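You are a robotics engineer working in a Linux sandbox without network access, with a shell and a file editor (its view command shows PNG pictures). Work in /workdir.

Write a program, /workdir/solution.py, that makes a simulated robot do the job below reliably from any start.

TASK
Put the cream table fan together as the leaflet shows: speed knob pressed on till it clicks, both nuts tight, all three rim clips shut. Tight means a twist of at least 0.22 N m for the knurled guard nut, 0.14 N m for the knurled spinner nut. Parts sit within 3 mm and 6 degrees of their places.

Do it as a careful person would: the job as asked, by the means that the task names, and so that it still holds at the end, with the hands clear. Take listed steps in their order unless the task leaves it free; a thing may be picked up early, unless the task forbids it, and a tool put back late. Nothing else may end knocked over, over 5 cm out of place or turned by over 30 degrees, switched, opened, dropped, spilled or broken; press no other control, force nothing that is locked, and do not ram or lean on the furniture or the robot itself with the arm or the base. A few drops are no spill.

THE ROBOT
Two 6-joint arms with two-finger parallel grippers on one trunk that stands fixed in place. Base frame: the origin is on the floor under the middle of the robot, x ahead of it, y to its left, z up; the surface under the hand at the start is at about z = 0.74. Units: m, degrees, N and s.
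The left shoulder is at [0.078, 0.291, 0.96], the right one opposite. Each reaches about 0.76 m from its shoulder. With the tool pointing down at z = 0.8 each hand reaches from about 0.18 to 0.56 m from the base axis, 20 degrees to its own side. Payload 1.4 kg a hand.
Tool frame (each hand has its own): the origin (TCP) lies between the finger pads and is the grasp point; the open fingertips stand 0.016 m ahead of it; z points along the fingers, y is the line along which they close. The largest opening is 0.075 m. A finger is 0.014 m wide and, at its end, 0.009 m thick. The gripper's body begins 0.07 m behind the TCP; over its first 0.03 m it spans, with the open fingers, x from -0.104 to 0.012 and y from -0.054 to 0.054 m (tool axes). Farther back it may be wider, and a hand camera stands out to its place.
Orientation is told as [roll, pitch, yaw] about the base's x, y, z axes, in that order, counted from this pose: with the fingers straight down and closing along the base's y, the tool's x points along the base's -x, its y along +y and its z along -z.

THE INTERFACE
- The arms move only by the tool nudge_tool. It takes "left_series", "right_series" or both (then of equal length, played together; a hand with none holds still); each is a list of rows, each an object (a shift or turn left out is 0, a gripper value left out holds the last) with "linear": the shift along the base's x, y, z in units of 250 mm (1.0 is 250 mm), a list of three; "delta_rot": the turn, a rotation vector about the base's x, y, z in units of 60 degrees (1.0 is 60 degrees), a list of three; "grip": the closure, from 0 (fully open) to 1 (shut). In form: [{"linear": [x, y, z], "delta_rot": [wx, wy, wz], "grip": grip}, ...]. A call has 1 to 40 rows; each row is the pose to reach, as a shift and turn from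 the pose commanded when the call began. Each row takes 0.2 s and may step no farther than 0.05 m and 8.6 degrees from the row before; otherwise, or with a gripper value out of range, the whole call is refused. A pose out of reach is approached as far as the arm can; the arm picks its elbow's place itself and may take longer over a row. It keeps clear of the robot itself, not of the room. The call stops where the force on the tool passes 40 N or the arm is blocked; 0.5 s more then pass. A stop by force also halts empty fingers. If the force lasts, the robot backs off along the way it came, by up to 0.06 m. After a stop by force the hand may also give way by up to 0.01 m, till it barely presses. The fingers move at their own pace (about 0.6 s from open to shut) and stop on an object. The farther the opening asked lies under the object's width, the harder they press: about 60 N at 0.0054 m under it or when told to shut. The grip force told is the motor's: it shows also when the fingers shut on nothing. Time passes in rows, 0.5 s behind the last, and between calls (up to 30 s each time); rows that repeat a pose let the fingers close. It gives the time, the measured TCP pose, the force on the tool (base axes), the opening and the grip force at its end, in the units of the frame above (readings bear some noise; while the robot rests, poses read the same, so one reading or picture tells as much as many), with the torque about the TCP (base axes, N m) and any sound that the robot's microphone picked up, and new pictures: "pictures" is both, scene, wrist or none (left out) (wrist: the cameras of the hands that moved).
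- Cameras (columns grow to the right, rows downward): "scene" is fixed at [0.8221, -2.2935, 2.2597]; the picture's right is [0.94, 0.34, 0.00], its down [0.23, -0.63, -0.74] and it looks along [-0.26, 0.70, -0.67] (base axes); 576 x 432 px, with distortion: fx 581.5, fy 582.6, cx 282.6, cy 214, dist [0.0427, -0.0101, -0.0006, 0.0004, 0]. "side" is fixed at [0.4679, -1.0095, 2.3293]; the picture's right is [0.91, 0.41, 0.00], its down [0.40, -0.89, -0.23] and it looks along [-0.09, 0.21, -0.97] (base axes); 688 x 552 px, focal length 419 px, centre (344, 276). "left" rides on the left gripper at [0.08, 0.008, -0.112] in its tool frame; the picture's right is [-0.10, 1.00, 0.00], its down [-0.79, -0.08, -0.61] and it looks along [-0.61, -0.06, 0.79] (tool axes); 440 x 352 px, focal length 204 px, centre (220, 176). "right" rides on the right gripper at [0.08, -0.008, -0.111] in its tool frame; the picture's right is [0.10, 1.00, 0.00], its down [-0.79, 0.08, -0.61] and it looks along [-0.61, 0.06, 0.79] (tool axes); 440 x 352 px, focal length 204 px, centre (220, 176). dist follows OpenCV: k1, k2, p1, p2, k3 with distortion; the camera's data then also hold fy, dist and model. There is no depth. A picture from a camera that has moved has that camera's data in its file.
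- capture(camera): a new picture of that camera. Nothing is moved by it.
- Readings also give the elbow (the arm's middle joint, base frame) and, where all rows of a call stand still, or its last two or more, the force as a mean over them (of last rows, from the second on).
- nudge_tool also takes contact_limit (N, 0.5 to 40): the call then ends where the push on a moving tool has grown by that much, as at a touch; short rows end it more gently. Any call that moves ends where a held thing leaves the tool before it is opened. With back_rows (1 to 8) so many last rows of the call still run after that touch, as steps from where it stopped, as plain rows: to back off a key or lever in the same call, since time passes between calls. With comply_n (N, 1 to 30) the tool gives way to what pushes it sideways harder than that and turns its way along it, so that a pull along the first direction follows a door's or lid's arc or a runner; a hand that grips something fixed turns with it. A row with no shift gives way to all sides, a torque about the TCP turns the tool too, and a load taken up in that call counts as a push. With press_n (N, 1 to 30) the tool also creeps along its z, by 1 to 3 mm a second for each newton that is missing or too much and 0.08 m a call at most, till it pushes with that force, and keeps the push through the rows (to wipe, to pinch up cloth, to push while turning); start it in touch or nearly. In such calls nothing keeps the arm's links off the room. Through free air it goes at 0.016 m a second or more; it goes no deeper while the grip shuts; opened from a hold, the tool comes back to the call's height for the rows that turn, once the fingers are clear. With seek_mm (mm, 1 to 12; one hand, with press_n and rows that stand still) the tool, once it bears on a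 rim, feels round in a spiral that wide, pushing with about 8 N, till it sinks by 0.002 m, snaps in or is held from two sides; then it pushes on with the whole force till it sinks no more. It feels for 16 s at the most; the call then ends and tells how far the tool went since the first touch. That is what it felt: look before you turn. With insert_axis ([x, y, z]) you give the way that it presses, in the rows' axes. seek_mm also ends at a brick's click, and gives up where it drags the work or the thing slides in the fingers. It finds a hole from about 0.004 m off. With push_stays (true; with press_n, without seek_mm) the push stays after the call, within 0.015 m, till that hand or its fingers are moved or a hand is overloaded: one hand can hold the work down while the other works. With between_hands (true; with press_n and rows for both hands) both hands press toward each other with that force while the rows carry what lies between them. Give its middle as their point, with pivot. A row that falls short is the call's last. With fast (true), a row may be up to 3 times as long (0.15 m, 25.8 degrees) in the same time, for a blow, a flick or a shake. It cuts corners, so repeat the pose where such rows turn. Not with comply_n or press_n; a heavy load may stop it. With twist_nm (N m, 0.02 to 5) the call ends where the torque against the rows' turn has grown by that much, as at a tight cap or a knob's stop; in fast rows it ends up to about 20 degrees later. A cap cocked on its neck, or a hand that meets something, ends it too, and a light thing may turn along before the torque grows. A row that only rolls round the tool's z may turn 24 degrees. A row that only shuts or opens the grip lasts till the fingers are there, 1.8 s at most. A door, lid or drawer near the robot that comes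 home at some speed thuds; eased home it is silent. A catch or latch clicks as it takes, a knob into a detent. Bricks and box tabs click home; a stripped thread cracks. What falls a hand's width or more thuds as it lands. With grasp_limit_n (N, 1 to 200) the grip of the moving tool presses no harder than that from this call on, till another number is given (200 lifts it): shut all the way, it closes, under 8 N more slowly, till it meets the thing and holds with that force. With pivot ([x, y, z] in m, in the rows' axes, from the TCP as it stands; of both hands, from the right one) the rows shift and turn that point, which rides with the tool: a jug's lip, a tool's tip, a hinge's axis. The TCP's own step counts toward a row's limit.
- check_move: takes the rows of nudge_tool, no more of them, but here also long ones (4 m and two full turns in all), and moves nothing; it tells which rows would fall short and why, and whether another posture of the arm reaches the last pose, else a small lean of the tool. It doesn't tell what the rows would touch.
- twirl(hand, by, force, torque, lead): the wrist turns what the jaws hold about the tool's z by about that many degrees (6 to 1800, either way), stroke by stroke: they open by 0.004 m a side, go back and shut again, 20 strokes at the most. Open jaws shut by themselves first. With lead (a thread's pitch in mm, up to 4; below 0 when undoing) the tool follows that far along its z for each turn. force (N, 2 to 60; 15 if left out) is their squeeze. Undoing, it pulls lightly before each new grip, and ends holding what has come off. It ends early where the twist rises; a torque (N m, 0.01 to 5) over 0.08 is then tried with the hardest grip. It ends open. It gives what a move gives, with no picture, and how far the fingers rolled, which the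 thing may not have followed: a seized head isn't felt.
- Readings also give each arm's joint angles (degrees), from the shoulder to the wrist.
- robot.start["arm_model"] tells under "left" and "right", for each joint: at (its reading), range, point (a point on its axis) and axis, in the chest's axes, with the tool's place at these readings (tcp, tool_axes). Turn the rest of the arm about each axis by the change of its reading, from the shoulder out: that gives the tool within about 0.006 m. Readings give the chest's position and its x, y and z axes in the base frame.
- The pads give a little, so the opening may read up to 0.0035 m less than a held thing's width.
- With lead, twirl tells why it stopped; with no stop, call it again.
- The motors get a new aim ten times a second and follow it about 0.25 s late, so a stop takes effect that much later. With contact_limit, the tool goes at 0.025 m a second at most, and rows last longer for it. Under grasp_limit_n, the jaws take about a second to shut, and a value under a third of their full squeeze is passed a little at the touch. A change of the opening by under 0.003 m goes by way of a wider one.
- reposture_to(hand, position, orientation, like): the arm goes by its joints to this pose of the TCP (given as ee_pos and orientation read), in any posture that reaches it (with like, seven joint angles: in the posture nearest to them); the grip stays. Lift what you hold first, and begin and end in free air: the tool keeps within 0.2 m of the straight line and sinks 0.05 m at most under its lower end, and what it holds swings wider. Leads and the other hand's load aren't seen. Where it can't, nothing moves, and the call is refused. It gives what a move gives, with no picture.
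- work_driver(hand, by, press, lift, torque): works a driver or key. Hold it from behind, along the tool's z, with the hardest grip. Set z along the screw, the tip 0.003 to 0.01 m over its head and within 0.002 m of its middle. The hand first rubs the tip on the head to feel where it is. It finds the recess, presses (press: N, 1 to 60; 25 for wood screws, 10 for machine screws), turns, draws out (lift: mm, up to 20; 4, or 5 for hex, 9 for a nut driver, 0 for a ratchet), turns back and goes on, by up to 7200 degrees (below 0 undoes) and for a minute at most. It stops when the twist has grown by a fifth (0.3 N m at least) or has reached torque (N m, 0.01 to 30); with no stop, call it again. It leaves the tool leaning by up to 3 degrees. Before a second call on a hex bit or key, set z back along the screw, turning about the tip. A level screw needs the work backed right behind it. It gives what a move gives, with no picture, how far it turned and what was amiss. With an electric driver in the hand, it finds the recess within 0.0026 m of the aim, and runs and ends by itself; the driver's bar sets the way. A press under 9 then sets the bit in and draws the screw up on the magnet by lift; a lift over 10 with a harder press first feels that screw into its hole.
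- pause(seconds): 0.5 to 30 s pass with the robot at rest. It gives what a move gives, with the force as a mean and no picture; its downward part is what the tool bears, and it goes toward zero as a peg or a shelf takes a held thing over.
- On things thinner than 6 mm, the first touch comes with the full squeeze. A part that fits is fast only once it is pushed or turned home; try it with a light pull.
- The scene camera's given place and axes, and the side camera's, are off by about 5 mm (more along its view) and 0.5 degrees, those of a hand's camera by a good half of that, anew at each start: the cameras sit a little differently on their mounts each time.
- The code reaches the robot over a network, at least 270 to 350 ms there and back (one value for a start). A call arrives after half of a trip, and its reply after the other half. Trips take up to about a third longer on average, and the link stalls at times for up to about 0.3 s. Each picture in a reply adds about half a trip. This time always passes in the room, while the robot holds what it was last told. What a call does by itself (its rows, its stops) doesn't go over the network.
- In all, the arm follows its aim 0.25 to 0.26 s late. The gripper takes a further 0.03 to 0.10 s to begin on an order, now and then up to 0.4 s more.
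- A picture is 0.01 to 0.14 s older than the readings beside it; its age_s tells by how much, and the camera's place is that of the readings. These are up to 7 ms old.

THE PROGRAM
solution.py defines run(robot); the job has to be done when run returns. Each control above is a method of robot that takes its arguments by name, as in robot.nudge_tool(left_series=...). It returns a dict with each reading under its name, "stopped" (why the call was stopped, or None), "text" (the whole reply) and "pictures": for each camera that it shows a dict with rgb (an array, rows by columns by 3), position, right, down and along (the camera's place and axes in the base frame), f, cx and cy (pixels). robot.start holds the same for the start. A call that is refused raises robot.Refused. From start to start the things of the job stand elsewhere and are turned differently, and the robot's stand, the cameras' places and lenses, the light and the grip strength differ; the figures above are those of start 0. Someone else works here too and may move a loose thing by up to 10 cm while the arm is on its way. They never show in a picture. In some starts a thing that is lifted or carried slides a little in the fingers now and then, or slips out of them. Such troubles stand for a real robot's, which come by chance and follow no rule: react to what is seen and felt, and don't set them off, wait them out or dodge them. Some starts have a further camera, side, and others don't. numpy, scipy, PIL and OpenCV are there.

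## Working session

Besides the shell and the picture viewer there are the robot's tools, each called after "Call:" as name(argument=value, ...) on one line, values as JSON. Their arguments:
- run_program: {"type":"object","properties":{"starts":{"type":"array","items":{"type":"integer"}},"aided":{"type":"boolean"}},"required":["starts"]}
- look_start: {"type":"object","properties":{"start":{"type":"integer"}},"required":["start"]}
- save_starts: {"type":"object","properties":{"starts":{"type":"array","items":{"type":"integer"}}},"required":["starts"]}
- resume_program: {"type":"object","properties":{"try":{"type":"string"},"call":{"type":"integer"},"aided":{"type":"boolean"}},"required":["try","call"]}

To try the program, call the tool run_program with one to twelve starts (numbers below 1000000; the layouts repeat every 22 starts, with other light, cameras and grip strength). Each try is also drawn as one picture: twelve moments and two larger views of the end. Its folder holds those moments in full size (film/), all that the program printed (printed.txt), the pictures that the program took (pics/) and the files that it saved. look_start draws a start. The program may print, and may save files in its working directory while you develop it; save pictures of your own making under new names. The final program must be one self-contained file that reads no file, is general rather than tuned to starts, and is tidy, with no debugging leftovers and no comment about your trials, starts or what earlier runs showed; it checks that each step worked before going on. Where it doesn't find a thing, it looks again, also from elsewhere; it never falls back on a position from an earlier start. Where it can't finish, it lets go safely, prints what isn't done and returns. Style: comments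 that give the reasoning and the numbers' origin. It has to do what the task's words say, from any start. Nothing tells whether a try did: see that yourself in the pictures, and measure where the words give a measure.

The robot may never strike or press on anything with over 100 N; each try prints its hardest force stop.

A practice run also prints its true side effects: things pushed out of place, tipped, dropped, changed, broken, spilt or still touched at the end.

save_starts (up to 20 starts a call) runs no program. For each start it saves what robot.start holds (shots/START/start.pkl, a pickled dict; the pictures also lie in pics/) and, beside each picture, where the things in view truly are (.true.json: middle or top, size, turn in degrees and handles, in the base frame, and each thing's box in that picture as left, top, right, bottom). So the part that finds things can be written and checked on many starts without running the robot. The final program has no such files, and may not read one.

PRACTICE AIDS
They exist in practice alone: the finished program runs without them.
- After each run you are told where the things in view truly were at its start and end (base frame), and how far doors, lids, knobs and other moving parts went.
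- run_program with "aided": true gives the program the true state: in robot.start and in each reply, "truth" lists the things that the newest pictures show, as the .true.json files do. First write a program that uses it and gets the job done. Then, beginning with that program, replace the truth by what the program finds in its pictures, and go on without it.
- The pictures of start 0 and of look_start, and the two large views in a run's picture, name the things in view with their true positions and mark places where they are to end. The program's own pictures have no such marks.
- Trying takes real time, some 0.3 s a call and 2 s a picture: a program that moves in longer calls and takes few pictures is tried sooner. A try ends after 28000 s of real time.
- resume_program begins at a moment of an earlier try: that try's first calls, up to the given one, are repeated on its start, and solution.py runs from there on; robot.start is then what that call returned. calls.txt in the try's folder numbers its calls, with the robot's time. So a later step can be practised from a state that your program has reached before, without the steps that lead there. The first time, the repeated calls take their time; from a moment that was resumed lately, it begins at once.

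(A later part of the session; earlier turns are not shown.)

```bash
cd /workdir; cat src/a_base.py src/c_move.py
```

```text
from functools import lru_cache

import cv2
import numpy as np
from scipy import ndimage, sparse
from scipy.spatial import cKDTree
from scipy.spatial.distance import cdist
from scipy.spatial.transform import Rotation

HANDS = ("left", "right")
UP = np.array([0.0, 0.0, 1.0])
TABLE = 0.74                        # height of the bench, from the task
DOWN = np.diag([-1.0, 1.0, -1.0])   # tool axes at orientation [0, 0, 0]
OPEN = 0.075                        # widest opening of the fingers
REAL_JOINTS = [0, 1, 3, 4, 5, 6]    # the readings list a third joint that does not move


class Trouble(Exception):
    """A step that cannot be done."""


# ---------------------------------------------------------------- geometry

def norm(v):
    return np.linalg.norm(v, axis=-1)


def unit(v):
    return np.asarray(v) / np.maximum(norm(v), 1e-12)[..., None]


def turn(rotvec):
    """Rotation matrices of rotation vectors (radians)."""
    rotvec = np.asarray(rotvec, float)
    return Rotation.from_rotvec(rotvec.reshape(-1, 3)).as_matrix().reshape(rotvec.shape + (3,))


def rotvec(R):
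    return Rotation.from_matrix(np.reshape(R, (-1, 3, 3))).as_rotvec().reshape(np.shape(R)[:-1])


def about(axis, degrees):
    return turn(np.radians(degrees)[..., None] * np.asarray(axis, float))


def spin(degrees):
    return about(UP, np.asarray(degrees, float))


def inverse(R):
    return np.swapaxes(R, -1, -2)


def apply(R, v):
    return np.einsum("...ij,...j->...i", R, v)


def wrap(degrees, period=360.0):
    return (degrees + period / 2) % period - period / 2


def bearing(v):
    v = np.asarray(v)
    return np.degrees(np.arctan2(v[..., 1], v[..., 0]))


def heading(degrees):
    a = np.radians(degrees)
    return np.stack([np.cos(a), np.sin(a), np.zeros_like(a)], -1)


def angle_about(axis, u, v):
    """Signed angle (radians) that takes u to v round the axis."""
    return np.arctan2(np.cross(u, v) @ axis, (u * v).sum(-1) - (u @ axis) * (v @ axis))


def relative(frame, pose):
    """A pose, told in a frame."""
    return frame[1].T @ (pose[0] - frame[0]), frame[1].T @ pose[1]


def compose(frame, pose):
    return frame[0] + apply(frame[1], pose[0]), frame[1] @ pose[1]


def raised(pose, height):
    return pose[0] + height * UP, pose[1]


def grid(*axes):
    """All combinations of the axes' values, as one flat array for each axis."""
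    return [values.ravel() for values in np.meshgrid(*axes, indexing="ij")]


def tool(azimuth, lean, roll=0.0):
    """Tool axes: fingers leaning from straight down towards an azimuth, then rolled."""
    return spin(azimuth) @ about([0, -1, 0], np.asarray(lean, float)) @ DOWN @ spin(roll)


# ---------------------------------------------------------------- arms

class Chain:
    """Geometry of a six-joint arm, given at the joint angles `home`."""

    def __init__(self, home, limits, points, axes, tcp, frame):
        self.home, self.limits, self.points, self.axes, self.tcp, self.frame = home, limits, points, axes, tcp, frame

    def moved(self, shift, R):
        return Chain(self.home, self.limits, self.points @ R.T + shift, self.axes @ R.T,
                     R @ self.tcp + shift, R @ self.frame)

    def forward(self, q):
        """TCP, tool axes, and each joint's point and axis, for any stack of joint angles."""
        R, t = np.broadcast_to(np.eye(3), q.shape[:-1] + (3, 3)), np.zeros(q.shape[:-1] + (3,))
        points, axes = [], []
        for i in range(6):
            points.append(R @ self.points[i] + t)
            axes.append(R @ self.axes[i])
            R = R @ turn((q[..., i] - self.home[i])[..., None] * self.axes[i])
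            t = points[-1] - R @ self.points[i]
        return R @ self.tcp + t, R @ self.frame, np.stack(points, -2), np.stack(axes, -2)

    def solve(self, p, R):
        """Joint angles (elbow up) for any stack of poses; NaN where out of reach.

        Joints 2 to 4 are parallel and joints 5 and 6 meet in a point that lies in the
        arm's plane, so the angles follow one after the other."""
        P, A = self.points, self.axes
        normal, z0 = A[1], self.frame[:, 2]
        wrist0 = P[5] + A[5] * ((P[4] - P[5]) @ A[5])
        wrist = p + R @ (self.frame.T @ (wrist0 - self.tcp))
        d1 = angle_about(A[0], np.cross(normal, UP), wrist - P[0])
        undo = turn(-d1[..., None] * A[0])
        wrist, R = apply(undo, wrist - P[0]) + P[0], undo @ R
        side = np.sign(np.cross(normal, z0) @ A[4])
        pitch = angle_about(normal, A[4], side * np.cross(normal, R[..., 2]))
        pitched = turn(pitch[..., None] * normal)
        R = inverse(pitched) @ R
        d5 = angle_about(A[4], z0, R[..., 2])
        d6 = angle_about(A[5], self.frame[:, 0], apply(turn(-d5[..., None] * A[4]), R[..., 0]))
        span = wrist + pitched @ (P[3] - wrist0) - P[1]
        upper, fore = P[2] - P[1], P[3] - P[2]
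        bend = (norm(span) ** 2 - upper @ upper - fore @ fore) / (2 * norm(upper) * norm(fore))
        d3 = np.arccos(np.clip(bend, -1, 1)) - angle_about(normal, upper, fore)
        d2 = angle_about(normal, upper + turn(d3[..., None] * normal) @ fore, span)
        q = self.home + np.stack([d1, d2, d3, pitch - d2 - d3, d5, d6], -1)
        middle = self.limits.mean(1)
        q = middle + wrap(q - middle, 2 * np.pi)
        return np.where((np.abs(bend) < 1)[..., None], q, np.nan)


class Arm:
    """One arm: its readings, and the errors that separate them from the truth."""

    # Rough masses (kg) of the links behind joints 2 to 6; they only shape the sag,
    # whose size is calibrated.
    MASSES = (1.3, 0.9, 0.4, 0.4, 0.7)
    # The errors: 6 joint zeros (rad); the camera's shift (m) and turn (rad) on its mount; the sag
    # of joints 2 to 4 (rad per N m); the shoulder's shift and turn on the trunk.
    EXPECTED = np.r_[np.zeros(12), np.radians([0.05, 0.13, 0.33]), np.zeros(6)]
    SPREAD = np.r_[np.radians([2, 0.5, 0.5, 2, 2, 2]), [0.004] * 3, np.radians([0.25] * 3),
                   np.radians([0.015, 0.05, 0.08]), [0.0015] * 3, np.radians([0.3] * 3)]
    # Play in the gears (rad): the upright first joint trails its motor, the wrist
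    # joints hang to the side that gravity pulls them to.
    TRAIL = np.radians(0.11)
    HANG = np.radians([0, 0, 0, 0.2, 0.25, 0])
    # N m per rad by which a joint's command lies beyond it, from the force that is read in pushes.
    SPRINGS = np.array([80.0, 80.0, 80.0, 10.0, 10.0, 10.0])

    def __init__(self, start, name):
        model = start["arm_model"][name]
        self.name = name
        self.side = 1 if name == "left" else -1
        self.told = Chain(np.radians(model["at"])[REAL_JOINTS], np.radians(model["range"])[REAL_JOINTS],
                          np.array(model["point"])[REAL_JOINTS], unit(np.array(model["axis"])[REAL_JOINTS]),
                          np.array(model["tcp"]), turn(rotvec(np.array(model["tool_axes"]).T))
                          ).moved(np.array(start["chest position"]), np.array(start["chest axes"]).T)
        self.levelled = self.told       # the same arm, once the trunk's own lean is known
        self.q = self.told.home.copy()  # joint readings
        self.trailing = 0.0             # side of the first joint's play, -1 to 1
        self.reserve = 0.0              # reach that is left unused, once the arm has shaken at a stretch
        self.set_errors(self.EXPECTED)

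    def set_errors(self, errors):
        self.errors = errors.copy()
        self.shoulder = self.levelled.points[0]
        R = turn(errors[18:21])
        chain = self.levelled.moved(errors[15:18] + self.shoulder - R @ self.shoulder, R)
        self.forward, self.solve = chain.forward, chain.solve

    def slack(self, q):
        """How much farther (m) the wrist would reach with the elbow straight."""
        P, A = self.told.points, self.told.axes
        upper, fore = P[2] - P[1], P[3] - P[2]
        bend = q[..., 2] - self.told.home[2] + angle_about(A[1], upper, fore)
        return np.nan_to_num((norm(upper) + norm(fore)) * (1 - np.cos(bend / 2)), nan=-1.0)

    def margin(self, q):
        """Degrees by which true joint angles keep from the nearest limit (-99 where out of reach).

        The straight arm is a limit too: each mm of slack beyond the reserve counts as 1.5 degrees."""
        read = q - self.errors[:6]
        room = np.degrees(np.minimum(read - self.told.limits[:, 0], self.told.limits[:, 1] - read))
        return np.nan_to_num(np.minimum(room.min(-1), 1500 * (self.slack(q) - self.reserve)), nan=-99.0)

    def weight(self, q):
        """Torque of gravity about each joint."""
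        _, R, P, A = self.told.forward(q)
        middles = ((P[..., 1, :] + P[..., 2, :]) / 2, (P[..., 2, :] + P[..., 3, :]) / 2,
                   P[..., 3, :], P[..., 4, :], P[..., 5, :] + 0.03 * R[..., 2])
        torque = np.zeros(q.shape)
        for link, (middle, mass) in enumerate(zip(middles, self.MASSES), 1):
            moment = np.cross(middle[..., None, :] - P, -9.8 * mass * UP)
            torque[..., :link + 1] += (moment * A).sum(-1)[..., :link + 1]
        return torque

    def strain(self, q):
        """How far the joints' commands must lie beyond q for the fingertips to push straight down with 1 N."""
        p, R, P, A = self.forward(q)
        return -np.cross(A, (p + 0.016 * R[..., 2])[..., None, :] - P)[..., 2] / self.SPRINGS

    def bias(self, q, trailing):
        """What the true joint angles have beyond the readings q."""
        torque = self.weight(q)
        bias = self.errors[:6] + self.HANG * np.tanh(torque / 0.1)
        bias[..., 0] -= self.TRAIL * trailing
        bias[..., 1:4] += self.errors[12:15] * torque[..., 1:4]
        return bias

    def correct(self, q, trailing, p, R):
        """True pose of something on the hand that is read at p, R."""
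        p0, R0 = self.told.forward(q)[:2]
        p1, R1 = self.forward(q + self.bias(q, trailing))[:2]
        return p1 + R1 @ R0.T @ (p - p0), R1 @ R0.T @ R

    def note(self, reply):
        """Take over the readings of a reply."""
        axes = Rotation.from_euler("xyz", reply[self.name + "_orientation"], degrees=True).as_matrix() @ DOWN
        self.read = np.array(reply[self.name + "_ee_pos"]), axes
        q = np.radians(reply[self.name + "_joint angles"])[REAL_JOINTS]
        finer = self.told.solve(*self.read)     # the pose is told more finely than the angles
        if np.abs(finer - q).max() < 0.02:
            q = finer
        self.trailing = float(np.clip(self.trailing + (q[0] - self.q[0]) / self.TRAIL, -1, 1))
        self.q = q
        self.width = reply[self.name + "_grip_width"]
        self.gripping = reply[self.name + "_grasp_force"] > 5

    def pose(self):
        """True pose of the tool."""
        return self.correct(self.q, self.trailing, *self.read)

    def joints(self):
        """True joint angles."""
        return self.q + self.bias(self.q, self.trailing)

    def reading_for(self, q):
        """The poses that are read when the true joint angles are q."""
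        near = q - self.bias(q - self.errors[:6], self.trailing)
        return self.told.forward(q - self.bias(near, self.trailing))[:2]


# ---------------------------------------------------------------- cameras

class View:
    """A picture of a hand's camera, with the camera's true place."""

    def __init__(self, arm, picture, other):
        self.arm, self.q, self.trailing = arm, arm.q.copy(), arm.trailing
        self.width, self.read_tool = arm.width, arm.read
        self.others = hand_solids(other.pose(), other.width)
        self.rgb = np.asarray(picture["rgb"])[..., :3]
        self.f = picture["f"]
        # The data count from a pixel's corner, the arrays from its middle.
        self.centre = np.array([picture["cx"], picture["cy"]]) - 0.5
        axes = np.array([picture["right"], picture["down"], picture["along"]]).T
        self.read = np.array(picture["position"], float), turn(rotvec(axes))
        self.p, self.R = self.modelled()
        self._levels = self._covered = None

    def modelled(self):
        """The camera's place as the arm's readings and errors give it."""
        p, R = self.arm.correct(self.q, self.trailing, *self.read)
        hand = R @ self.read[1].T @ self.read_tool[1]
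        return p + hand @ self.arm.errors[6:9], turn(hand @ self.arm.errors[9:12]) @ R

    def tool(self):
        """The tool's pose that goes with the camera's place."""
        p, R = self.arm.correct(self.q, self.trailing, *self.read_tool)
        eye, axes = self.modelled()
        return self.p + self.R @ axes.T @ (p - eye), self.R @ axes.T @ R

    def match_up(self, seen, true):
        """Move the camera so that what it shows at one pose comes to be at another."""
        self.p, self.R = compose(true, relative(seen, (self.p, self.R)))

    def levels(self):
        if self._levels is None:
            self._levels = cv2.GaussianBlur(self.rgb.astype(np.float32), (0, 0), 0.5)
        return self._levels

    def covered(self):
        if self._covered is None:
            self._covered = gripper_mask(self, 2)
        return self._covered

    def hidden(self, covers):
        """Pixels that the hands or some convex solids cover."""
        mask = self.covered().astype(np.uint8)
        for solid in list(covers) + self.others:
            if ((solid - self.p) @ self.R[:, 2]).min() > 0.03:
                cv2.fillConvexPoly(mask, cv2.convexHull(self.project(solid).round().astype(np.int32)), 1)
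        return mask > 0

    def project(self, points):
        local = (points - self.p) @ self.R
        return self.f * local[..., :2] / np.maximum(local[..., 2:], 1e-3) + self.centre

    def rays(self, pixels):
        flat = (np.asarray(pixels, float) - self.centre) / self.f
        return unit(np.concatenate([flat, np.ones_like(flat[..., :1])], -1) @ self.R.T)

    def on_plane(self, pixels, z):
        rays = self.rays(pixels)
        return self.p + rays * ((z - self.p[2]) / rays[..., 2:])


# ---------------------------------------------------------------- clearance

# Cross-sections of a finger: tool z, least and greatest x, thickness (from the task's
# figures and from the outline that one hand's camera sees of the other).
FINGER = np.array([[0.016, -0.008, 0.007, 0.006], [0.008, -0.015, 0.008, 0.009], [0.0, -0.021, 0.008, 0.010],
                   [-0.012, -0.031, 0.009, 0.014], [-0.025, -0.043, 0.009, 0.020], [-0.04, -0.058, 0.010, 0.030],
                   [-0.053, -0.092, 0.011, 0.038], [-0.066, -0.095, 0.012, 0.038]])
FINGER_POINTS = np.array([[x, y, z] for z, x0, x1, thick in FINGER for y in (0.0, thick)
                          for x in np.linspace(x0, x1, 2 + int((x1 - x0) / 0.014))])
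# Balls (x, y, z, radius) round the gripper's body, its motor, the camera and the camera's stalk.
HAND_BALLS = np.array([[x, y, -0.078, 0.017] for x in (-0.088, -0.06, -0.032, -0.004) for y in (-0.039, -0.013, 0.013, 0.039)]
                      + [[-0.044, 0, z, 0.031] for z in (-0.105, -0.135, -0.165)]
                      + [[0.088, y, -0.12, 0.016] for y in (-0.007, 0.007)]
                      + [[x, 0, -0.121, 0.012] for x in (0.02, 0.04, 0.06)])
FINGER_COUNT = 2 * len(FINGER_POINTS)
FOREARM = 6     # balls along it


def arm_balls(arm, q, width):
    """Centres and radii of balls that cover the fingers (first), the hand and the forearm (last)."""
    p, R, P, _ = arm.forward(q)
    finger = FINGER_POINTS + [0, width / 2, 0]
    local = np.r_[finger, finger * [1, -1, 1], HAND_BALLS[:, :3]]
    along = np.linspace(0, 1, FOREARM)[:, None]
    centres = np.concatenate([p[..., None, :] + local @ inverse(R), P[..., 4:5, :],
                              P[..., 3:4, :] * (1 - along) + P[..., 2:3, :] * along], -2)
    return centres, np.r_[np.zeros(FINGER_COUNT), HAND_BALLS[:, 3], 0.04, [0.045] * FOREARM]


def tube(inner, outer, low, high, centre=(0.0, 0.0)):
    """Distance function of an upright tube; with an inner radius of 0 it is a full cylinder."""
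    def distance(points):
        radius = norm(points[..., :2] - centre)
        out = np.maximum(radius - outer, inner - radius) if inner else radius - outer
        up = np.maximum(points[..., 2] - high, low - points[..., 2])
        return np.hypot(np.maximum(out, 0), np.maximum(up, 0)) + np.minimum(np.maximum(out, up), 0)
    return distance


def box(centre, half, R=np.eye(3)):
    """Distance function of a box."""
    def distance(points):
        out = np.abs((points - centre) @ R) - half
        return norm(np.maximum(out, 0)) + np.minimum(out.max(-1), 0)
    return distance


def clearance(obstacles, centres, radii):
    gap = np.full(centres.shape[:-2], 1.0)
    for distance in obstacles:
        gap = np.minimum(gap, (distance(centres) - radii).min(-1))
    return gap


def blend(start, end, shares):
    """Poses on the straight way between two poses."""
    (p0, R0), (p1, R1) = start, end
    shares = np.asarray(shares, float)[:, None]
    return p0 + shares * (p1 - p0), turn(shares * rotvec(R1 @ R0.T)) @ R0


# ---------------------------------------------------------------- motion

STIFFNESS = 600.0   # N per m by which the command lies beyond what the hand touches
HOP = 0.014         # friction swallows up to 8 mm of a move that turns back
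NO_LEAD = np.zeros(3), np.eye(3)


class Body:
    """The robot's controls, in true poses."""

    def __init__(self, robot):
        self.robot = robot
        self.arms = [Arm(robot.start, name) for name in HANDS]
        self.left, self.right = self.arms
        self.sounds = ""    # what the microphone has picked up
        self.take(robot.start)
        for arm in self.arms:
            arm.aim = arm.read      # the pose commanded last, from which a call's rows count
            # The camera's place on the hand, as it is read.
            arm.mount = relative(arm.read, View(arm, robot.start["pictures"][arm.name], self.other(arm)).read)

    def other(self, arm):
        return self.left if arm is self.right else self.right

    def take(self, reply):
        for arm in self.arms:
            arm.note(reply)
        self.sounds += reply.get("heard") or ""
        return reply

    def look(self, arm):
        """A picture of a hand's camera, taken anew if the arm has swayed or crept since its last readings."""
        for _ in range(4):
            view = View(arm, self.robot.capture(camera=arm.name)["pictures"][arm.name], self.other(arm))
            if norm(view.read[0] - compose(arm.read, arm.mount)[0]) < 0.0018:
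                break
            self.stay(arm, 1)
        return view

    def play(self, arm, p, R, width=None, **options):
        """Command a series of poses, given as they are read."""
        rows = [{"linear": (shift / 0.25).tolist(), "delta_rot": (np.degrees(swing) / 60).tolist()}
                for shift, swing in zip(p - arm.aim[0], rotvec(R @ arm.aim[1].T))]
        if width is not None:
            for row in rows:
                row["grip"] = float(np.clip(1 - width / OPEN, 0, 1))
        try:
            reply = self.take(self.robot.nudge_tool(**{arm.name + "_series": rows}, **options))
        except self.robot.Refused as why:
            raise Trouble(f"a move of the {arm.name} hand was refused: {why}")
        # After a stop the robot goes on from where the hand is.
        arm.aim = arm.read if reply["stopped"] else (p[-1], R[-1])
        if any(word in (reply["stopped"] or "") for word in ("blocked", "passed its limit")):
            # A soft arm may shake with its elbow under 50 degrees, which leaves 0.05 m of slack.
            if arm.slack(arm.told.solve(p, R)).min() < 0.05:
                arm.reserve = 0.045
            self.take(self.robot.pause(seconds=4))
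            arm.aim = arm.read
            raise Trouble(f"the {arm.name} hand was {reply['stopped']}")
        return reply

    def stay(self, arm, rows, **options):
        """Play rows that stand still."""
        return self.play(arm, np.array([arm.aim[0]] * rows), np.array([arm.aim[1]] * rows), **options)

    def lag(self, arm, push=0.0):
        """The shift and turn by which the command lies beyond the hand, with a push (N) downward added.

        Friction and a load account for a centimetre at most; any more would press on something."""
        shift, swing = arm.aim[0] - arm.read[0], rotvec(arm.aim[1] @ arm.read[1].T)
        return (shift * 0.01 / max(norm(shift), 0.01) - push / STIFFNESS * UP,
                turn(swing * 0.06 / max(norm(swing), 0.06)))

    def follow(self, arm, path, lead=NO_LEAD, push=0.0, step=0.035, swing=7.5, **options):
        """Follow a dense path of true joint angles, easing in and out; returns the last reply.

        lead: a shift and turn by which the command is to run ahead of the path.
        push: N with which fingertips that are in touch bear down. The wrist is far softer than the
              arm, so a command that merely lay lower would push sideways as much as down."""
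        p, R = arm.reading_for(path + push * arm.strain(path))
        p, R = np.r_[[arm.aim[0]], p + lead[0]], np.r_[[arm.aim[1]], lead[1] @ R]
        cost = np.maximum(norm(np.diff(p, axis=0)) / step, np.degrees(norm(rotvec(R[1:] @ inverse(R[:-1])))) / swing)
        cost = np.r_[0, np.cumsum(cost + 1e-9)]
        count = int(np.ceil(cost[-1])) + 1
        pace = np.r_[0.5, np.ones(count - 2), 0.5] if count > 2 else np.array([0.5, 0.5])
        places = np.interp(np.cumsum(pace) / pace.sum() * cost[-1], cost, np.arange(len(cost)))
        poses = [blend((p[k], R[k]), (p[k + 1], R[k + 1]), [place - k])
                 for place, k in zip(places, np.minimum(places.astype(int), len(p) - 2))]
        p, R = (np.concatenate(part + part[-1:]) for part in zip(*poses))
        for first in range(0, len(p), 40):
            reply = self.play(arm, p[first:first + 40], R[first:first + 40], **options)
            if reply["stopped"]:
                break
        return reply

    def trace(self, arm, p, R, **options):
        """Go through a dense series of true poses."""
        path = arm.solve(p, R)
        if np.isnan(path).any():
            raise Trouble(f"the {arm.name} hand cannot reach {np.round(p[-1], 3)}")
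        return self.follow(arm, path, **options)

    def line(self, arm, p, R=None, **options):
        """Go straight to a true pose."""
        start = arm.pose()
        return self.trace(arm, *blend(start, (p, start[1] if R is None else R), np.linspace(0, 1, 11)[1:]), **options)

    def settle(self, arm, p, R, within=0.0006):
        """Come down on a pose by a hop; returns by how much it is missed.

        The joints' friction leaves a millimetre or two of a sideways move undone, and sets that free on the way
        down. After a hop the hand lags behind its command just as it will further down, to about 0.4 mm."""
        hop = next((hop for hop in (HOP, HOP / 2) if arm.margin(arm.solve(p + hop * UP, R)) > 0), 0.0)
        heights = hop * np.sin(np.linspace(0, np.pi, 11))[1:, None]
        lead, lags = self.lag(arm), []
        for attempt in range(6):
            self.trace(arm, p + heights * UP, np.array([R] * len(heights)), lead=lead, step=0.003, swing=4)
            miss, swing = arm.pose()[0] - p, np.degrees(norm(rotvec(R @ arm.pose()[1].T)))
            if max(norm(miss * [1, 1, 0.4]), swing / 1000) < (within if attempt < 2 else 0.0015 * attempt - 0.0015):
                break
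            # An arm that sticks and slips stops a little differently each time: the mean is the best guess.
            lags.append(self.lag(arm))
            lead = np.mean([lag[0] for lag in lags], 0), lags[-1][1]
        return norm(miss)

    def lean_on(self, arm, push=0.0):
        """Push down with so many N from where the hand is; with none, the hand goes slack."""
        return self.follow(arm, arm.joints()[None], push=push, step=0.005, swing=2)

    def grip(self, arm, width, force=200.0, on=0.0):
        """Open the fingers to a width, or shut them (width 0) with a force on something that is `on` wide."""
        for _ in range(2):      # now and then they set off late, and are still on their way when the call ends
            reply = self.stay(arm, 2, width=width, grasp_limit_n=force)
            if abs(arm.width - max(width, on)) < 0.003:
                break
        return reply
```

```bash
cd /workdir; cat src/f_plan.py src/g_find.py
```

```text
# ---------------------------------------------------------------- finding free ways

CHEST = box([0.0, 0.0, 0.86], [0.16, 0.45, 0.05])   # the plate that the shoulders stand on
GAP = 0.015                                         # least room on free ways: the soft arm cuts corners by a centimetre
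FOREARM_BERTH = 0.03                                # the robot itself stops a hand 4 cm from the other forearm
NEIGHBOURS = unit(np.delete(np.transpose(grid(*[(-1.0, 0.0, 1.0)] * 3)), 13, 0))


class Cell(Body):
    """The robot among the things on the bench."""

    def __init__(self, robot):
        self.fan, self.knob, self.rear, self.nut = make_fan(), make_knob(), make_rear_guard(), make_guard_nut()
        self.propeller, self.spinner, self.front = make_propeller(), make_spinner(), make_front_guard()
        # The large ones first: where they stand, the small ones need not be sought.
        self.things = [self.fan, self.front, self.propeller, self.rear, self.nut, self.knob, self.spinner]
        super().__init__(robot)
        self.area = np.zeros((0, 2))    # outline of a part of the bench that is sure to be free for the parts
        self.clutter = lambda points: np.ones(points.shape[:-1])    # distance to whatever else stands about
        self.random = np.random.default_rng(0)

    def take(self, reply):
        super().take(reply)
        for thing in self.things:
            if thing.holder:
                thing.pose = compose(thing.holder.pose(), thing.in_hand)
        return reply

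    def held(self, arm):
        return next((thing for thing in self.things if thing.holder is arm), None)

    def load(self, arm):
        """Points of what a hand holds, in its tool's frame."""
        thing = self.held(arm)
        return np.zeros((0, 3)) if thing is None else thing.in_hand[0] + thing.outline @ thing.in_hand[1].T

    def other_arm(self, arm):
        """Distance function of the other arm, with a centimetre to spare for the roughness of its balls."""
        other = self.other(arm)
        centres, radii = arm_balls(other, other.joints(), other.width)
        few = np.r_[:FINGER_COUNT:7, FINGER_COUNT:len(radii)]
        centres, radii = centres[few], np.maximum(radii[few], 0.008) + 0.01
        radii[-FOREARM:] += FOREARM_BERTH
        return lambda points: (cdist(points.reshape(-1, 3), centres) - radii).min(1).reshape(points.shape[:-1])

    def between_arms(self, arm, centres, radii):
        """How far an arm's balls keep from the other arm."""
        return clearance([self.other_arm(arm)], centres, radii + FOREARM_BERTH * (np.arange(len(radii))[::-1] < FOREARM))

    def known_obstacles(self, arm, but=()):
        """Distance functions of the bench, the trunk and the things."""
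        # A thing whose place is not known may stand anywhere on the bench.
        top = TABLE + max([0.0] + [thing.height for thing in self.things if thing.pose is None])
        things = [t.distance for t in self.things if t.pose is not None and t.holder is not arm and t not in but]
        return [lambda points: points[..., 2] - top, CHEST] + things

    def room(self, arm, q, margin):
        """Least distance between all else and the arm with its load, at true joint angles q; -1 out of reach."""
        fine = arm.margin(q) > margin
        gap = np.full(fine.shape, -1.0)
        if fine.any():
            centres, radii = arm_balls(arm, q[fine], arm.width)
            p, R = arm.forward(q[fine])[:2]
            load = self.load(arm)
            centres, radii = np.concatenate([p[:, None] + load @ inverse(R), centres], 1), np.r_[np.zeros(len(load)), radii]
            gap[fine] = np.minimum(clearance(self.known_obstacles(arm) + [self.clutter], centres, radii),
                                   self.between_arms(arm, centres, radii))
            if len(load):       # what is carried tilts by 35 degrees at most, and stays over the bench
                spot, axes = compose((p, R), self.held(arm).in_hand)
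                gap[fine] -= (axes[:, 2, 2] < 0.82) | ~inside(self.area, spot[:, :2], 0.0)
        return gap

    def escape(self, arm, q, room, gap):
        """The shortest straight move of the tool that gains room up to a gap, and loses none on the way."""
        here = room(q[None])[0]
        if here >= gap:
            return q[None]
        p, R = arm.forward(q)[:2]
        ways, lengths = np.r_[[-R[:, 2], unit(UP - R[:, 2])], NEIGHBOURS], np.arange(0.008, 0.081, 0.008)
        paths = arm.solve(p + ways[:, None] * lengths[:, None], R)
        rooms = room(paths)
        marks = np.minimum(rooms, gap) - 0.05 * lengths + 0.001 * ways[:, 2:]
        marks[np.minimum.accumulate(rooms, 1) < here - 0.0005] = -1
        way, end = np.unravel_index(marks.argmax(), marks.shape)
        return np.r_[q[None], paths[way, :end + 1]] if marks[way, end] > here else q[None]

    def waypoints(self, arm, start, goal, count):
        """Random joint angles round the straight way: half of them anywhere, half with the tool above that way."""
        q = start + self.random.uniform(0, 1, (count, 1)) * (goal - start)
        noise = self.random.uniform(0.2, 1, (count, 1)) * self.random.normal(size=(count, 6))
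        p, R = arm.forward(q)[:2]
        above = arm.solve(p + 0.09 * noise[:, :3] + self.random.uniform(0, 0.2, (count, 1)) * UP, turn(0.3 * noise[:, 3:]) @ R)
        return np.where(np.isfinite(above) & (np.arange(count) % 2 == 0)[:, None], above, q + 0.6 * noise)

    def connect(self, arm, start, goal, room, gap, rounds):
        """A path that keeps a gap, found by growing trees from both ends till they see each other; or None."""
        def leg(a, b):
            return np.linspace(a, b, 3 + int(np.abs(b - a).max() / 0.025))

        def free(a, b):
            return all((room(leg(a, b)[part]) > gap).all() for part in (slice(2, None, 5), slice(None)))

        def pruned(chain):
            """The chain without the waypoints that are not needed, and with the others drawn in."""
            kept = [0]
            while kept[-1] < len(chain) - 1:
                kept.append(next((k for k in range(len(chain) - 1, kept[-1] + 1, -1) if free(chain[kept[-1]], chain[k])), kept[-1] + 1))
            chain = [chain[k] for k in kept]
            for share in (0.5, 0.3, 0.15):
                for k in range(1, len(chain) - 1):
                    nearer = chain[k] + share * ((chain[k - 1] + chain[k + 1]) / 2 - chain[k])
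                    if free(chain[k - 1], nearer) and free(nearer, chain[k + 1]):
                        chain[k] = nearer
            return chain

        def apart(chains, q):
            weights = [1, 1, 1, 0.5, 0.4, 0.3]      # the joints near the shoulder move the hand most
            return cdist(np.array([chain[-1] for chain in chains]) * weights, q * weights)

        if free(start, goal):
            return leg(start, goal)
        trees = [[start]], [[goal]]                 # each branch is the chain of joint angles from its root
        for k in range(rounds):
            tree, facing = trees[k % 2], trees[1 - k % 2]
            targets = self.waypoints(arm, start, goal, 20)
            roots = [tree[i] for i in apart(tree, targets).argmin(0)]
            ends = np.array([root[-1] for root in roots])
            steps = (targets - ends) / np.abs(targets - ends).max(1, keepdims=True)
            shoots = ends[:, None] + steps[:, None] * np.arange(0.025, 0.4, 0.025)[:, None]
            lengths = np.cumprod(room(shoots) > gap + 0.001, 1).sum(1)
            fresh = [root + [shoot[n - 2]] for root, shoot, n in zip(roots, shoots, lengths) if n > 1]
            tree += fresh
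            if not fresh:
                continue
            distances = apart(facing, np.array([chain[-1] for chain in fresh]))
            for j in np.argsort(distances.min(0))[:5]:
                partner = facing[distances[:, j].argmin()]
                if free(fresh[j][-1], partner[-1]):
                    chain = pruned(fresh[j] + partner[::-1])[::1 - 2 * (k % 2)]
                    return np.concatenate([leg(a, b) for a, b in zip(chain, chain[1:])])
        return None

    def route(self, arm, goal):
        """Joint angles out into the free, through it (with a wide berth where there is room) and in to a goal; or None."""
        start = arm.joints()
        # The robot's own steering may let a nearly straight elbow lock: the way is no straighter than it has to be.
        margin, slack = min(3.0, arm.margin(start) - 0.5), min(0.025, arm.slack(start), arm.slack(goal)) - 0.003
        room = lambda q: np.where(arm.slack(q) > slack, self.room(arm, q, margin), -1.0)
        if room(goal[None])[0] < 0:
            return None
        for gap, rounds in ((0.035, 10), (GAP, 120)):
            first, last = self.escape(arm, start, room, gap), self.escape(arm, goal, room, gap)[::-1]
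            least = min(gap, *room(np.array([first[-1], last[0]])))
            if least > gap - GAP:
                middle = self.connect(arm, first[-1], last[0], room, least - 0.002, rounds)
                if middle is not None:
                    return [first, middle, last]
        return None

    def go(self, arm, pose):
        """Go to a pose on a free path, if there is one; returns whether there was."""
        pieces = self.route(arm, arm.solve(*pose))
        for piece, step in zip(pieces or [], (0.02, 0.035, 0.02)):
            stopped = len(piece) > 1 and self.follow(arm, piece[1:], step=0.02 if arm.reserve else step)["stopped"]
            if stopped:
                raise Trouble(f"the {arm.name} hand was {stopped}")
        return pieces is not None

    def travel(self, arm, pose):
        if not self.go(arm, pose):
            raise Trouble(f"the {arm.name} hand finds no free way to {np.round(pose[0], 3)}")

    def send(self, arm, pose, width):
        """Send an empty hand to work at a pose, with its fingers so far open and the other hand out of the way."""
        self.park(self.other(arm))
        if abs(arm.width - width) > 0.002:
            self.grip(arm, width, 30)
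        self.travel(arm, pose)

    def park(self, arm):
        """Take a hand out of the way: high, beside its shoulder."""
        rest = np.array([0.28, 0.38 * arm.side, 1.04]), tool(15 * arm.side, 22)
        if norm(arm.pose()[0] - rest[0]) > 0.03:
            self.travel(arm, rest)

    def facing(self, arm, point):
        return float(bearing(point - arm.shoulder))

    def camera(self, arm, p, R):
        """Where the camera is when the tool is at p, R."""
        eye, axes = arm.mount
        return p + apply(R, eye + arm.errors[6:9]), R @ axes

    def watch(self, arm, target, liking, distances=(0.16, 0.2, 0.25, 0.31), through=()):
        """Bring a hand to where its camera has a point in plain sight; returns whether there was such a place.

        liking: gives marks to the directions in which the camera would look.
        through: things that do not count as blocking the sight."""
        azimuth, lean, distance, roll = grid(self.facing(arm, target) + np.arange(-75, 76, 12.5),
                                             np.arange(-10, 71, 8.0), distances, [-25.0, 0.0, 25.0])
        R = tool(azimuth, lean, roll)
        eye, axes = self.camera(arm, np.zeros(3), R)
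        sight = axes @ unit([0, -0.38, 1])      # the part of the picture that the gripper leaves free
        p = target - distance[:, None] * sight - eye
        q = arm.solve(p, R)
        good = (self.room(arm, q, 8.0) > GAP + 0.005) & (arm.slack(q) > 0.012)
        # The other arm goes on working, and needs room for that.
        balls = arm_balls(arm, q[good], arm.width)
        good[good] = np.minimum(self.between_arms(arm, *balls), clearance([self.clutter], *balls)) > 0.04
        ray = target - sight[good, None] * (distance[good, None] * np.linspace(0.2, 0.85, 12))[..., None]
        good[good] = clearance(self.known_obstacles(arm, through)[2:] + [self.other_arm(arm), self.clutter], ray, 0.0) > 0.003
        marks = liking(sight) - 4 * distance - 0.002 * np.abs(roll) - 0.05 * norm(np.nan_to_num(q) - arm.joints())
        marks += 20 * np.minimum(arm.slack(q), 0.035)
        return any(self.go(arm, (p[k], R[k])) for k in [k for k in np.argsort(-marks) if good[k]][:3])


# ---------------------------------------------------------------- keeping track of the things

# The right hand's poses for a look round (the left one's are mirrored): bearing and distance from the
# shoulder, height, and the tool's azimuth from that bearing, its lean and its roll. They clear the
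# finished fan, and swing every joint widely, which is what tells the joints' errors apart.
SURVEY = [(25, 0.24, 1.01, 0, 3, 0), (40, 0.27, 1.02, 0, 6, 70), (12, 0.27, 1.02, 0, 6, -70), (8, 0.35, 1.02, 0, 15, 0),
          (8, 0.42, 1.03, 10, 28, 55), (28, 0.46, 1.03, -10, 30, -50), (35, 0.39, 1.03, 0, 20, 0),
          (38, 0.36, 1.03, 40, 25, 0), (25, 0.37, 1.03, -45, 25, 0), (25, 0.27, 1.03, 0, 35, 0),
          (22, 0.48, 1.04, 0, 40, 0), (18, 0.33, 1.03, 30, 22, -80), (25, 0.31, 1.03, -30, 22, 80),
          (12, 0.35, 1.03, -50, 18, 0), (0, 0.33, 1.03, -28, 16, 0), (5, 0.27, 1.02, -35, 18, 0), (-10, 0.27, 1.02, 0, 14, 0)]
# Support of a fit. In plain sight a shape gets 0.7 and more on its thing; the likest of all other things on the bench
# gets up to 0.45, and a place that the thing has left under 0.3.
PLAIN, SURE, THERE = 0.7, 0.57, 0.4
NEAR, FAR = (4, 3, 2, 1.5), (10, 8, 6, 4, 3, 2, 1.5)    # reaches of a fit


def steep(sight):
    return -2 * sight[:, 2]


class Finder(Cell):
    """Finds the things, and finds them again."""

    def __init__(self, robot):
        super().__init__(robot)
        rear = self.rear.shape
        self.head = Shape(marks=[m + FACE * UP for m in rear.marks] + [lathe((0.0036, 0.172), (0.0036, SHAFT_TOP))],
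                          rings=[(ring + FACE * UP, kind) for ring, kind in rear.rings])

    def covers(self, *but):
        return [solid for t in self.things if t.pose is not None and t not in but for solid in t.covers()]

    def survey(self, swerve=0.0):
        """Pictures of the bench from both hands; the swerve (degrees) varies their places."""
        views = []
        for arm in self.arms:
            self.park(self.other(arm))
            for way, distance, height, azimuth, lean, roll in SURVEY:
                way = -arm.side * (way + swerve)
                p = np.r_[(arm.shoulder + distance * heading(way))[:2], height]
                if self.go(arm, (p, tool(way - arm.side * azimuth, lean, -arm.side * roll))):
                    views.append(self.look(arm))
        self.park(self.right)
        return views

    def take_stock(self):
        """Calibrate the arms and find the fan and its parts, looking round again while any is missing."""
        views = []
        for swerve in (0.0, -10.0, 10.0):
            latest = self.survey(swerve)
            views = views[-len(latest):] + latest
            try:
                points = calibrate(self.arms, views, 1)
            except Trouble:
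                continue
            # The floor's many spots tell what is level, and the things' feet how high the bench is.
            floor = fit_plane(points[points[:, 2] < 0.2], np.geomspace(0.1, 0.01, 8))
            shift, R = level(self.arms, views, floor, None)
            points = points @ R.T + shift
            for thing in self.things:
                thing.pose = None
            if all([self.locate(thing, latest, 0.008, 0.7) for thing in self.things]):
                break
        missing = [thing.name for thing in self.things if thing.pose is None]
        if missing:
            raise Trouble("not found: " + ", ".join(missing))
        shift, R = level(self.arms, views, fit_plane(np.array([t.p for t in self.things]), [0.003, 0.002], 0.02), TABLE)
        points = points @ R.T + shift
        for thing in self.things:
            thing.pose = np.r_[(R @ thing.p + shift)[:2], TABLE], spin(thing.yaw)
            self.refit(thing, latest, [0.002, 0.002, 0, 0, 0, 2], NEAR[2:])
        self.add_to_area([circle(t.radius, 0, t.p[:2]) for t in self.things] + [self.fan.at(circle(0.03, 0, STEM[:2]))])
        self.map_clutter(latest, points)

    def map_clutter(self, views, spots):
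        """Find what else stands about, from the views and from the spots that the calibration has found."""
        def foreign(points):    # the parts have the bench between them to themselves
            apart = np.min([thing.distance(points) for thing in self.things], 0) > 0.015
            return points[apart & ~inside(self.area, points[:, :2], 0.0)]

        guards = [guard.at(guard.outline) for guard in (self.rear, self.front)]
        top = relief(foreign(find_surfaces(views, self.covers() + guards)))
        top *= without_specks(top > 0, 300)     # a straight edge matches at any height, which leaves small islands
        spots = foreign(spots[(spots[:, 2] > TABLE + 0.012) & (spots[:, 2] < 1.2) & (spots[:, 0] > 0.17)])
        if len(spots) > 3:
            top = np.maximum(top, relief(spots[cKDTree(spots).query(spots, 3)[0][:, 2] < 0.03]))
        self.clutter = relief_distance(top)

    def add_to_area(self, outlines):
        corners = np.concatenate([self.area] + [outline[:, :2] for outline in outlines])
        self.area = corners[hull_of(corners)]

    def place(self, thing, pose):
        """Note where a thing is, and so where all is that rides with it."""
        thing.pose, thing.strayed = pose, False
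        if thing.holder:
            thing.in_hand = relative(thing.holder.pose(), pose)
        if thing.on_fan:
            thing.on_fan = relative(self.fan.pose, pose)
        for part in self.things:
            if thing is self.fan and part.on_fan:
                part.pose = compose(pose, part.on_fan)

    def match(self, thing, views, guess, doubt, reaches, axes=np.eye(3), pivot=None):
        """Fit a thing's shape, without noting the result."""
        doubt = np.array(doubt, float) * [1, 1, 1, 1, 1, bool(thing.period)]
        return fit(thing.shape, views, guess, doubt, reaches, self.covers(thing), axes, pivot)

    def track_clips(self, views, doubt):
        """Correct the front guard's turn, which only its clips show, by up to so many degrees."""
        turned = tabs_turn(views, self.front.pose, np.arange(-doubt, doubt + 0.1), self.blue_covers())
        self.place(self.front, (self.front.p, self.front.pose[1] @ spin(turned or 0.0)))

    def blue_covers(self):
        """What is blue behind the front guard's clips, and must not be taken for them."""
        parts = [part for part in (self.propeller, self.knob) if part.pose is not None and not part.on_fan]
        return [part.at(lathe((part.radius, 0), (part.radius, part.height))) for part in parts]

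    def refit(self, thing, views, doubt, reaches=NEAR):
        """Correct a thing's pose from pictures; returns whether they show it there."""
        found = self.match(thing, views, thing.pose, doubt, reaches)
        if found.support > THERE:
            self.place(thing, found.pose)
        return found.support > THERE

    def locate(self, thing, views, rise=0.001, tilt=0.0, near=None):
        """Seek a thing on the bench by its colour, and test the likeliest places by its outline.

        rise, tilt: doubt about the bench's height and slope; near: a point from which it cannot be far."""
        others = [t for t in self.things if t is not thing and t.pose is not None and not (t.strayed or t.on_fan)]

        def allowed(feet):
            free = np.min([np.ones(len(feet))] + [t.distance(feet + 0.008 * UP) for t in others], 0) > 0.6 * thing.radius
            return free if near is None else free & (norm((feet - near)[:, :2]) < 0.2)

        yaws = np.arange(0, thing.period, 10.0) if thing.period and not thing.turn_in else [0.0]
        best = Fit(None, SURE)
        for _, guess in thing.sign.search(views, yaws, allowed, self.covers(thing))[:25]:
            doubt = [0.006, 0.006, rise, tilt, tilt, 5 * (len(yaws) > 1)]
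            found = fit(thing.shape, views, guess, doubt, (7, 5, 4, 3, 2, 1.5), self.covers(thing))
            best = max(best, found, key=lambda f: f.support)
            if best.support > PLAIN:
                break
        turned = None if best.pose is None else 0.0
        if best.pose is not None and thing.turn_in:
            turned = thing.turn_in(views, best.pose, np.arange(-8.0, thing.period + 8), self.covers(thing))
        if turned is not None:
            self.place(thing, (best.pose[0], best.pose[1] @ spin(turned)))
        return turned is not None

    def find_again(self, thing):
        """Look for a thing round its last place, and failing that all over the bench."""
        last, views = thing.p, []
        for arm in self.arms:
            self.park(self.other(arm))
            for side in (1, -1):
                across = side * heading(self.facing(arm, last) + 90)
                if self.watch(arm, last, lambda sight: steep(sight) + sight @ across, (0.25, 0.31), [thing]):
                    views.append(self.look(arm))
        self.park(self.right)
        if not (views and self.locate(thing, views, near=last)) and not self.locate(thing, views + self.survey()):
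            raise Trouble(f"the {thing.name} is not to be seen")
        self.add_to_area([circle(0.012, 0, thing.p[:2])])

    def confirm(self, thing, views, doubt=0.004):
        """Make sure from close by that a loose thing is still where it was, and correct its pose."""
        if not self.refit(thing, views, [doubt, doubt, 0.001, 0, 0, 3], FAR[1:]):
            thing.strayed = True
            raise Trouble(f"the {thing.name} is not where it was")
        if thing is self.front:
            self.track_clips(views, 10)

    def track_fan(self, views):
        """Correct the fan's pose: pushes shift it by millimetres. The rear guard, once on, shows best where it is.

        The two arms disagree by a millimetre or two. The first view has the say, and the others are matched up
        to it, so that they tell truly where a part is beside the fan."""
        guess = np.r_[self.fan.p[:2], TABLE], self.fan.pose[1]
        shape = self.head if self.rear.on_fan else self.fan.shape
        covers = self.covers(self.fan, self.rear)
        found = fit(shape, views, guess, [0.002, 0.002, 0.001, 0, 0, 1], NEAR, covers)
        if found.support < PLAIN:
            wide = fit(shape, views, guess, [0.006, 0.006, 0.001, 0, 0, 3], FAR, covers)
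            found = wide if wide.support > found.support + 0.05 else found
        if len(views) > 1:
            found = fit(shape, views[:1], found.pose, [0.001, 0.001, 0.0005, 0, 0, 0.4], NEAR[1:], covers)
            for view in views[1:]:
                view.match_up(fit(shape, [view], found.pose, [0.0015] * 3 + [0.3] * 3, NEAR[1:], covers).pose, found.pose)
            found.support = fit(shape, views, found.pose, np.zeros(6), NEAR[-1:], covers).support
        # The wires of a guard in front hide much, and are not modelled: less support has to do.
        if found.support < THERE - 0.08:
            self.fan.strayed = True
            raise Trouble("the fan is not where it was")
        self.place(self.fan, found.pose)

    def track_load(self, arm, views):
        """Correct the pose of what a hand holds. It can slide between the pads, and turn about their axis."""
        part = self.held(arm)
        pads, axes = arm.pose()
        doubt = np.array([0.002, 0.0007, 0.002, 1, 2, 1] if part is not self.rear else [0.002, 0.001, 0.002, 2, 2, 2])
        if not part.period:     # turning about its own axis would change nothing that is seen
            axes = np.c_[np.cross(axes[:, 1], part.pose[1][:, 2]), axes[:, 1], part.pose[1][:, 2]]
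        # Each fit begins where the part was gripped. A camera tells distance badly, and errors would add up.
        guess = compose(arm.pose(), part.as_gripped)
        found = self.match(part, views, guess, doubt, NEAR, axes, pads)
        slid = found
        for slide in 3.5 * doubt * np.r_[np.zeros((1, 6)), np.eye(6), -np.eye(6)]:
            if slid.support < PLAIN:
                swing = turn(axes @ np.radians(slide[3:]))
                start = pads + axes @ slide[:3] + swing @ (guess[0] - pads), swing @ guess[1]
                slid = max(slid, self.match(part, views, start, 3 * doubt, FAR, axes, pads), key=lambda f: f.support)
        if slid.support > found.support + 0.07:
            found, part.as_gripped = slid, relative(arm.pose(), slid.pose)
        if found.support < THERE + 0.05:
            raise Trouble(f"the {part.name} has shifted in the fingers")
        self.place(part, found.pose)
```

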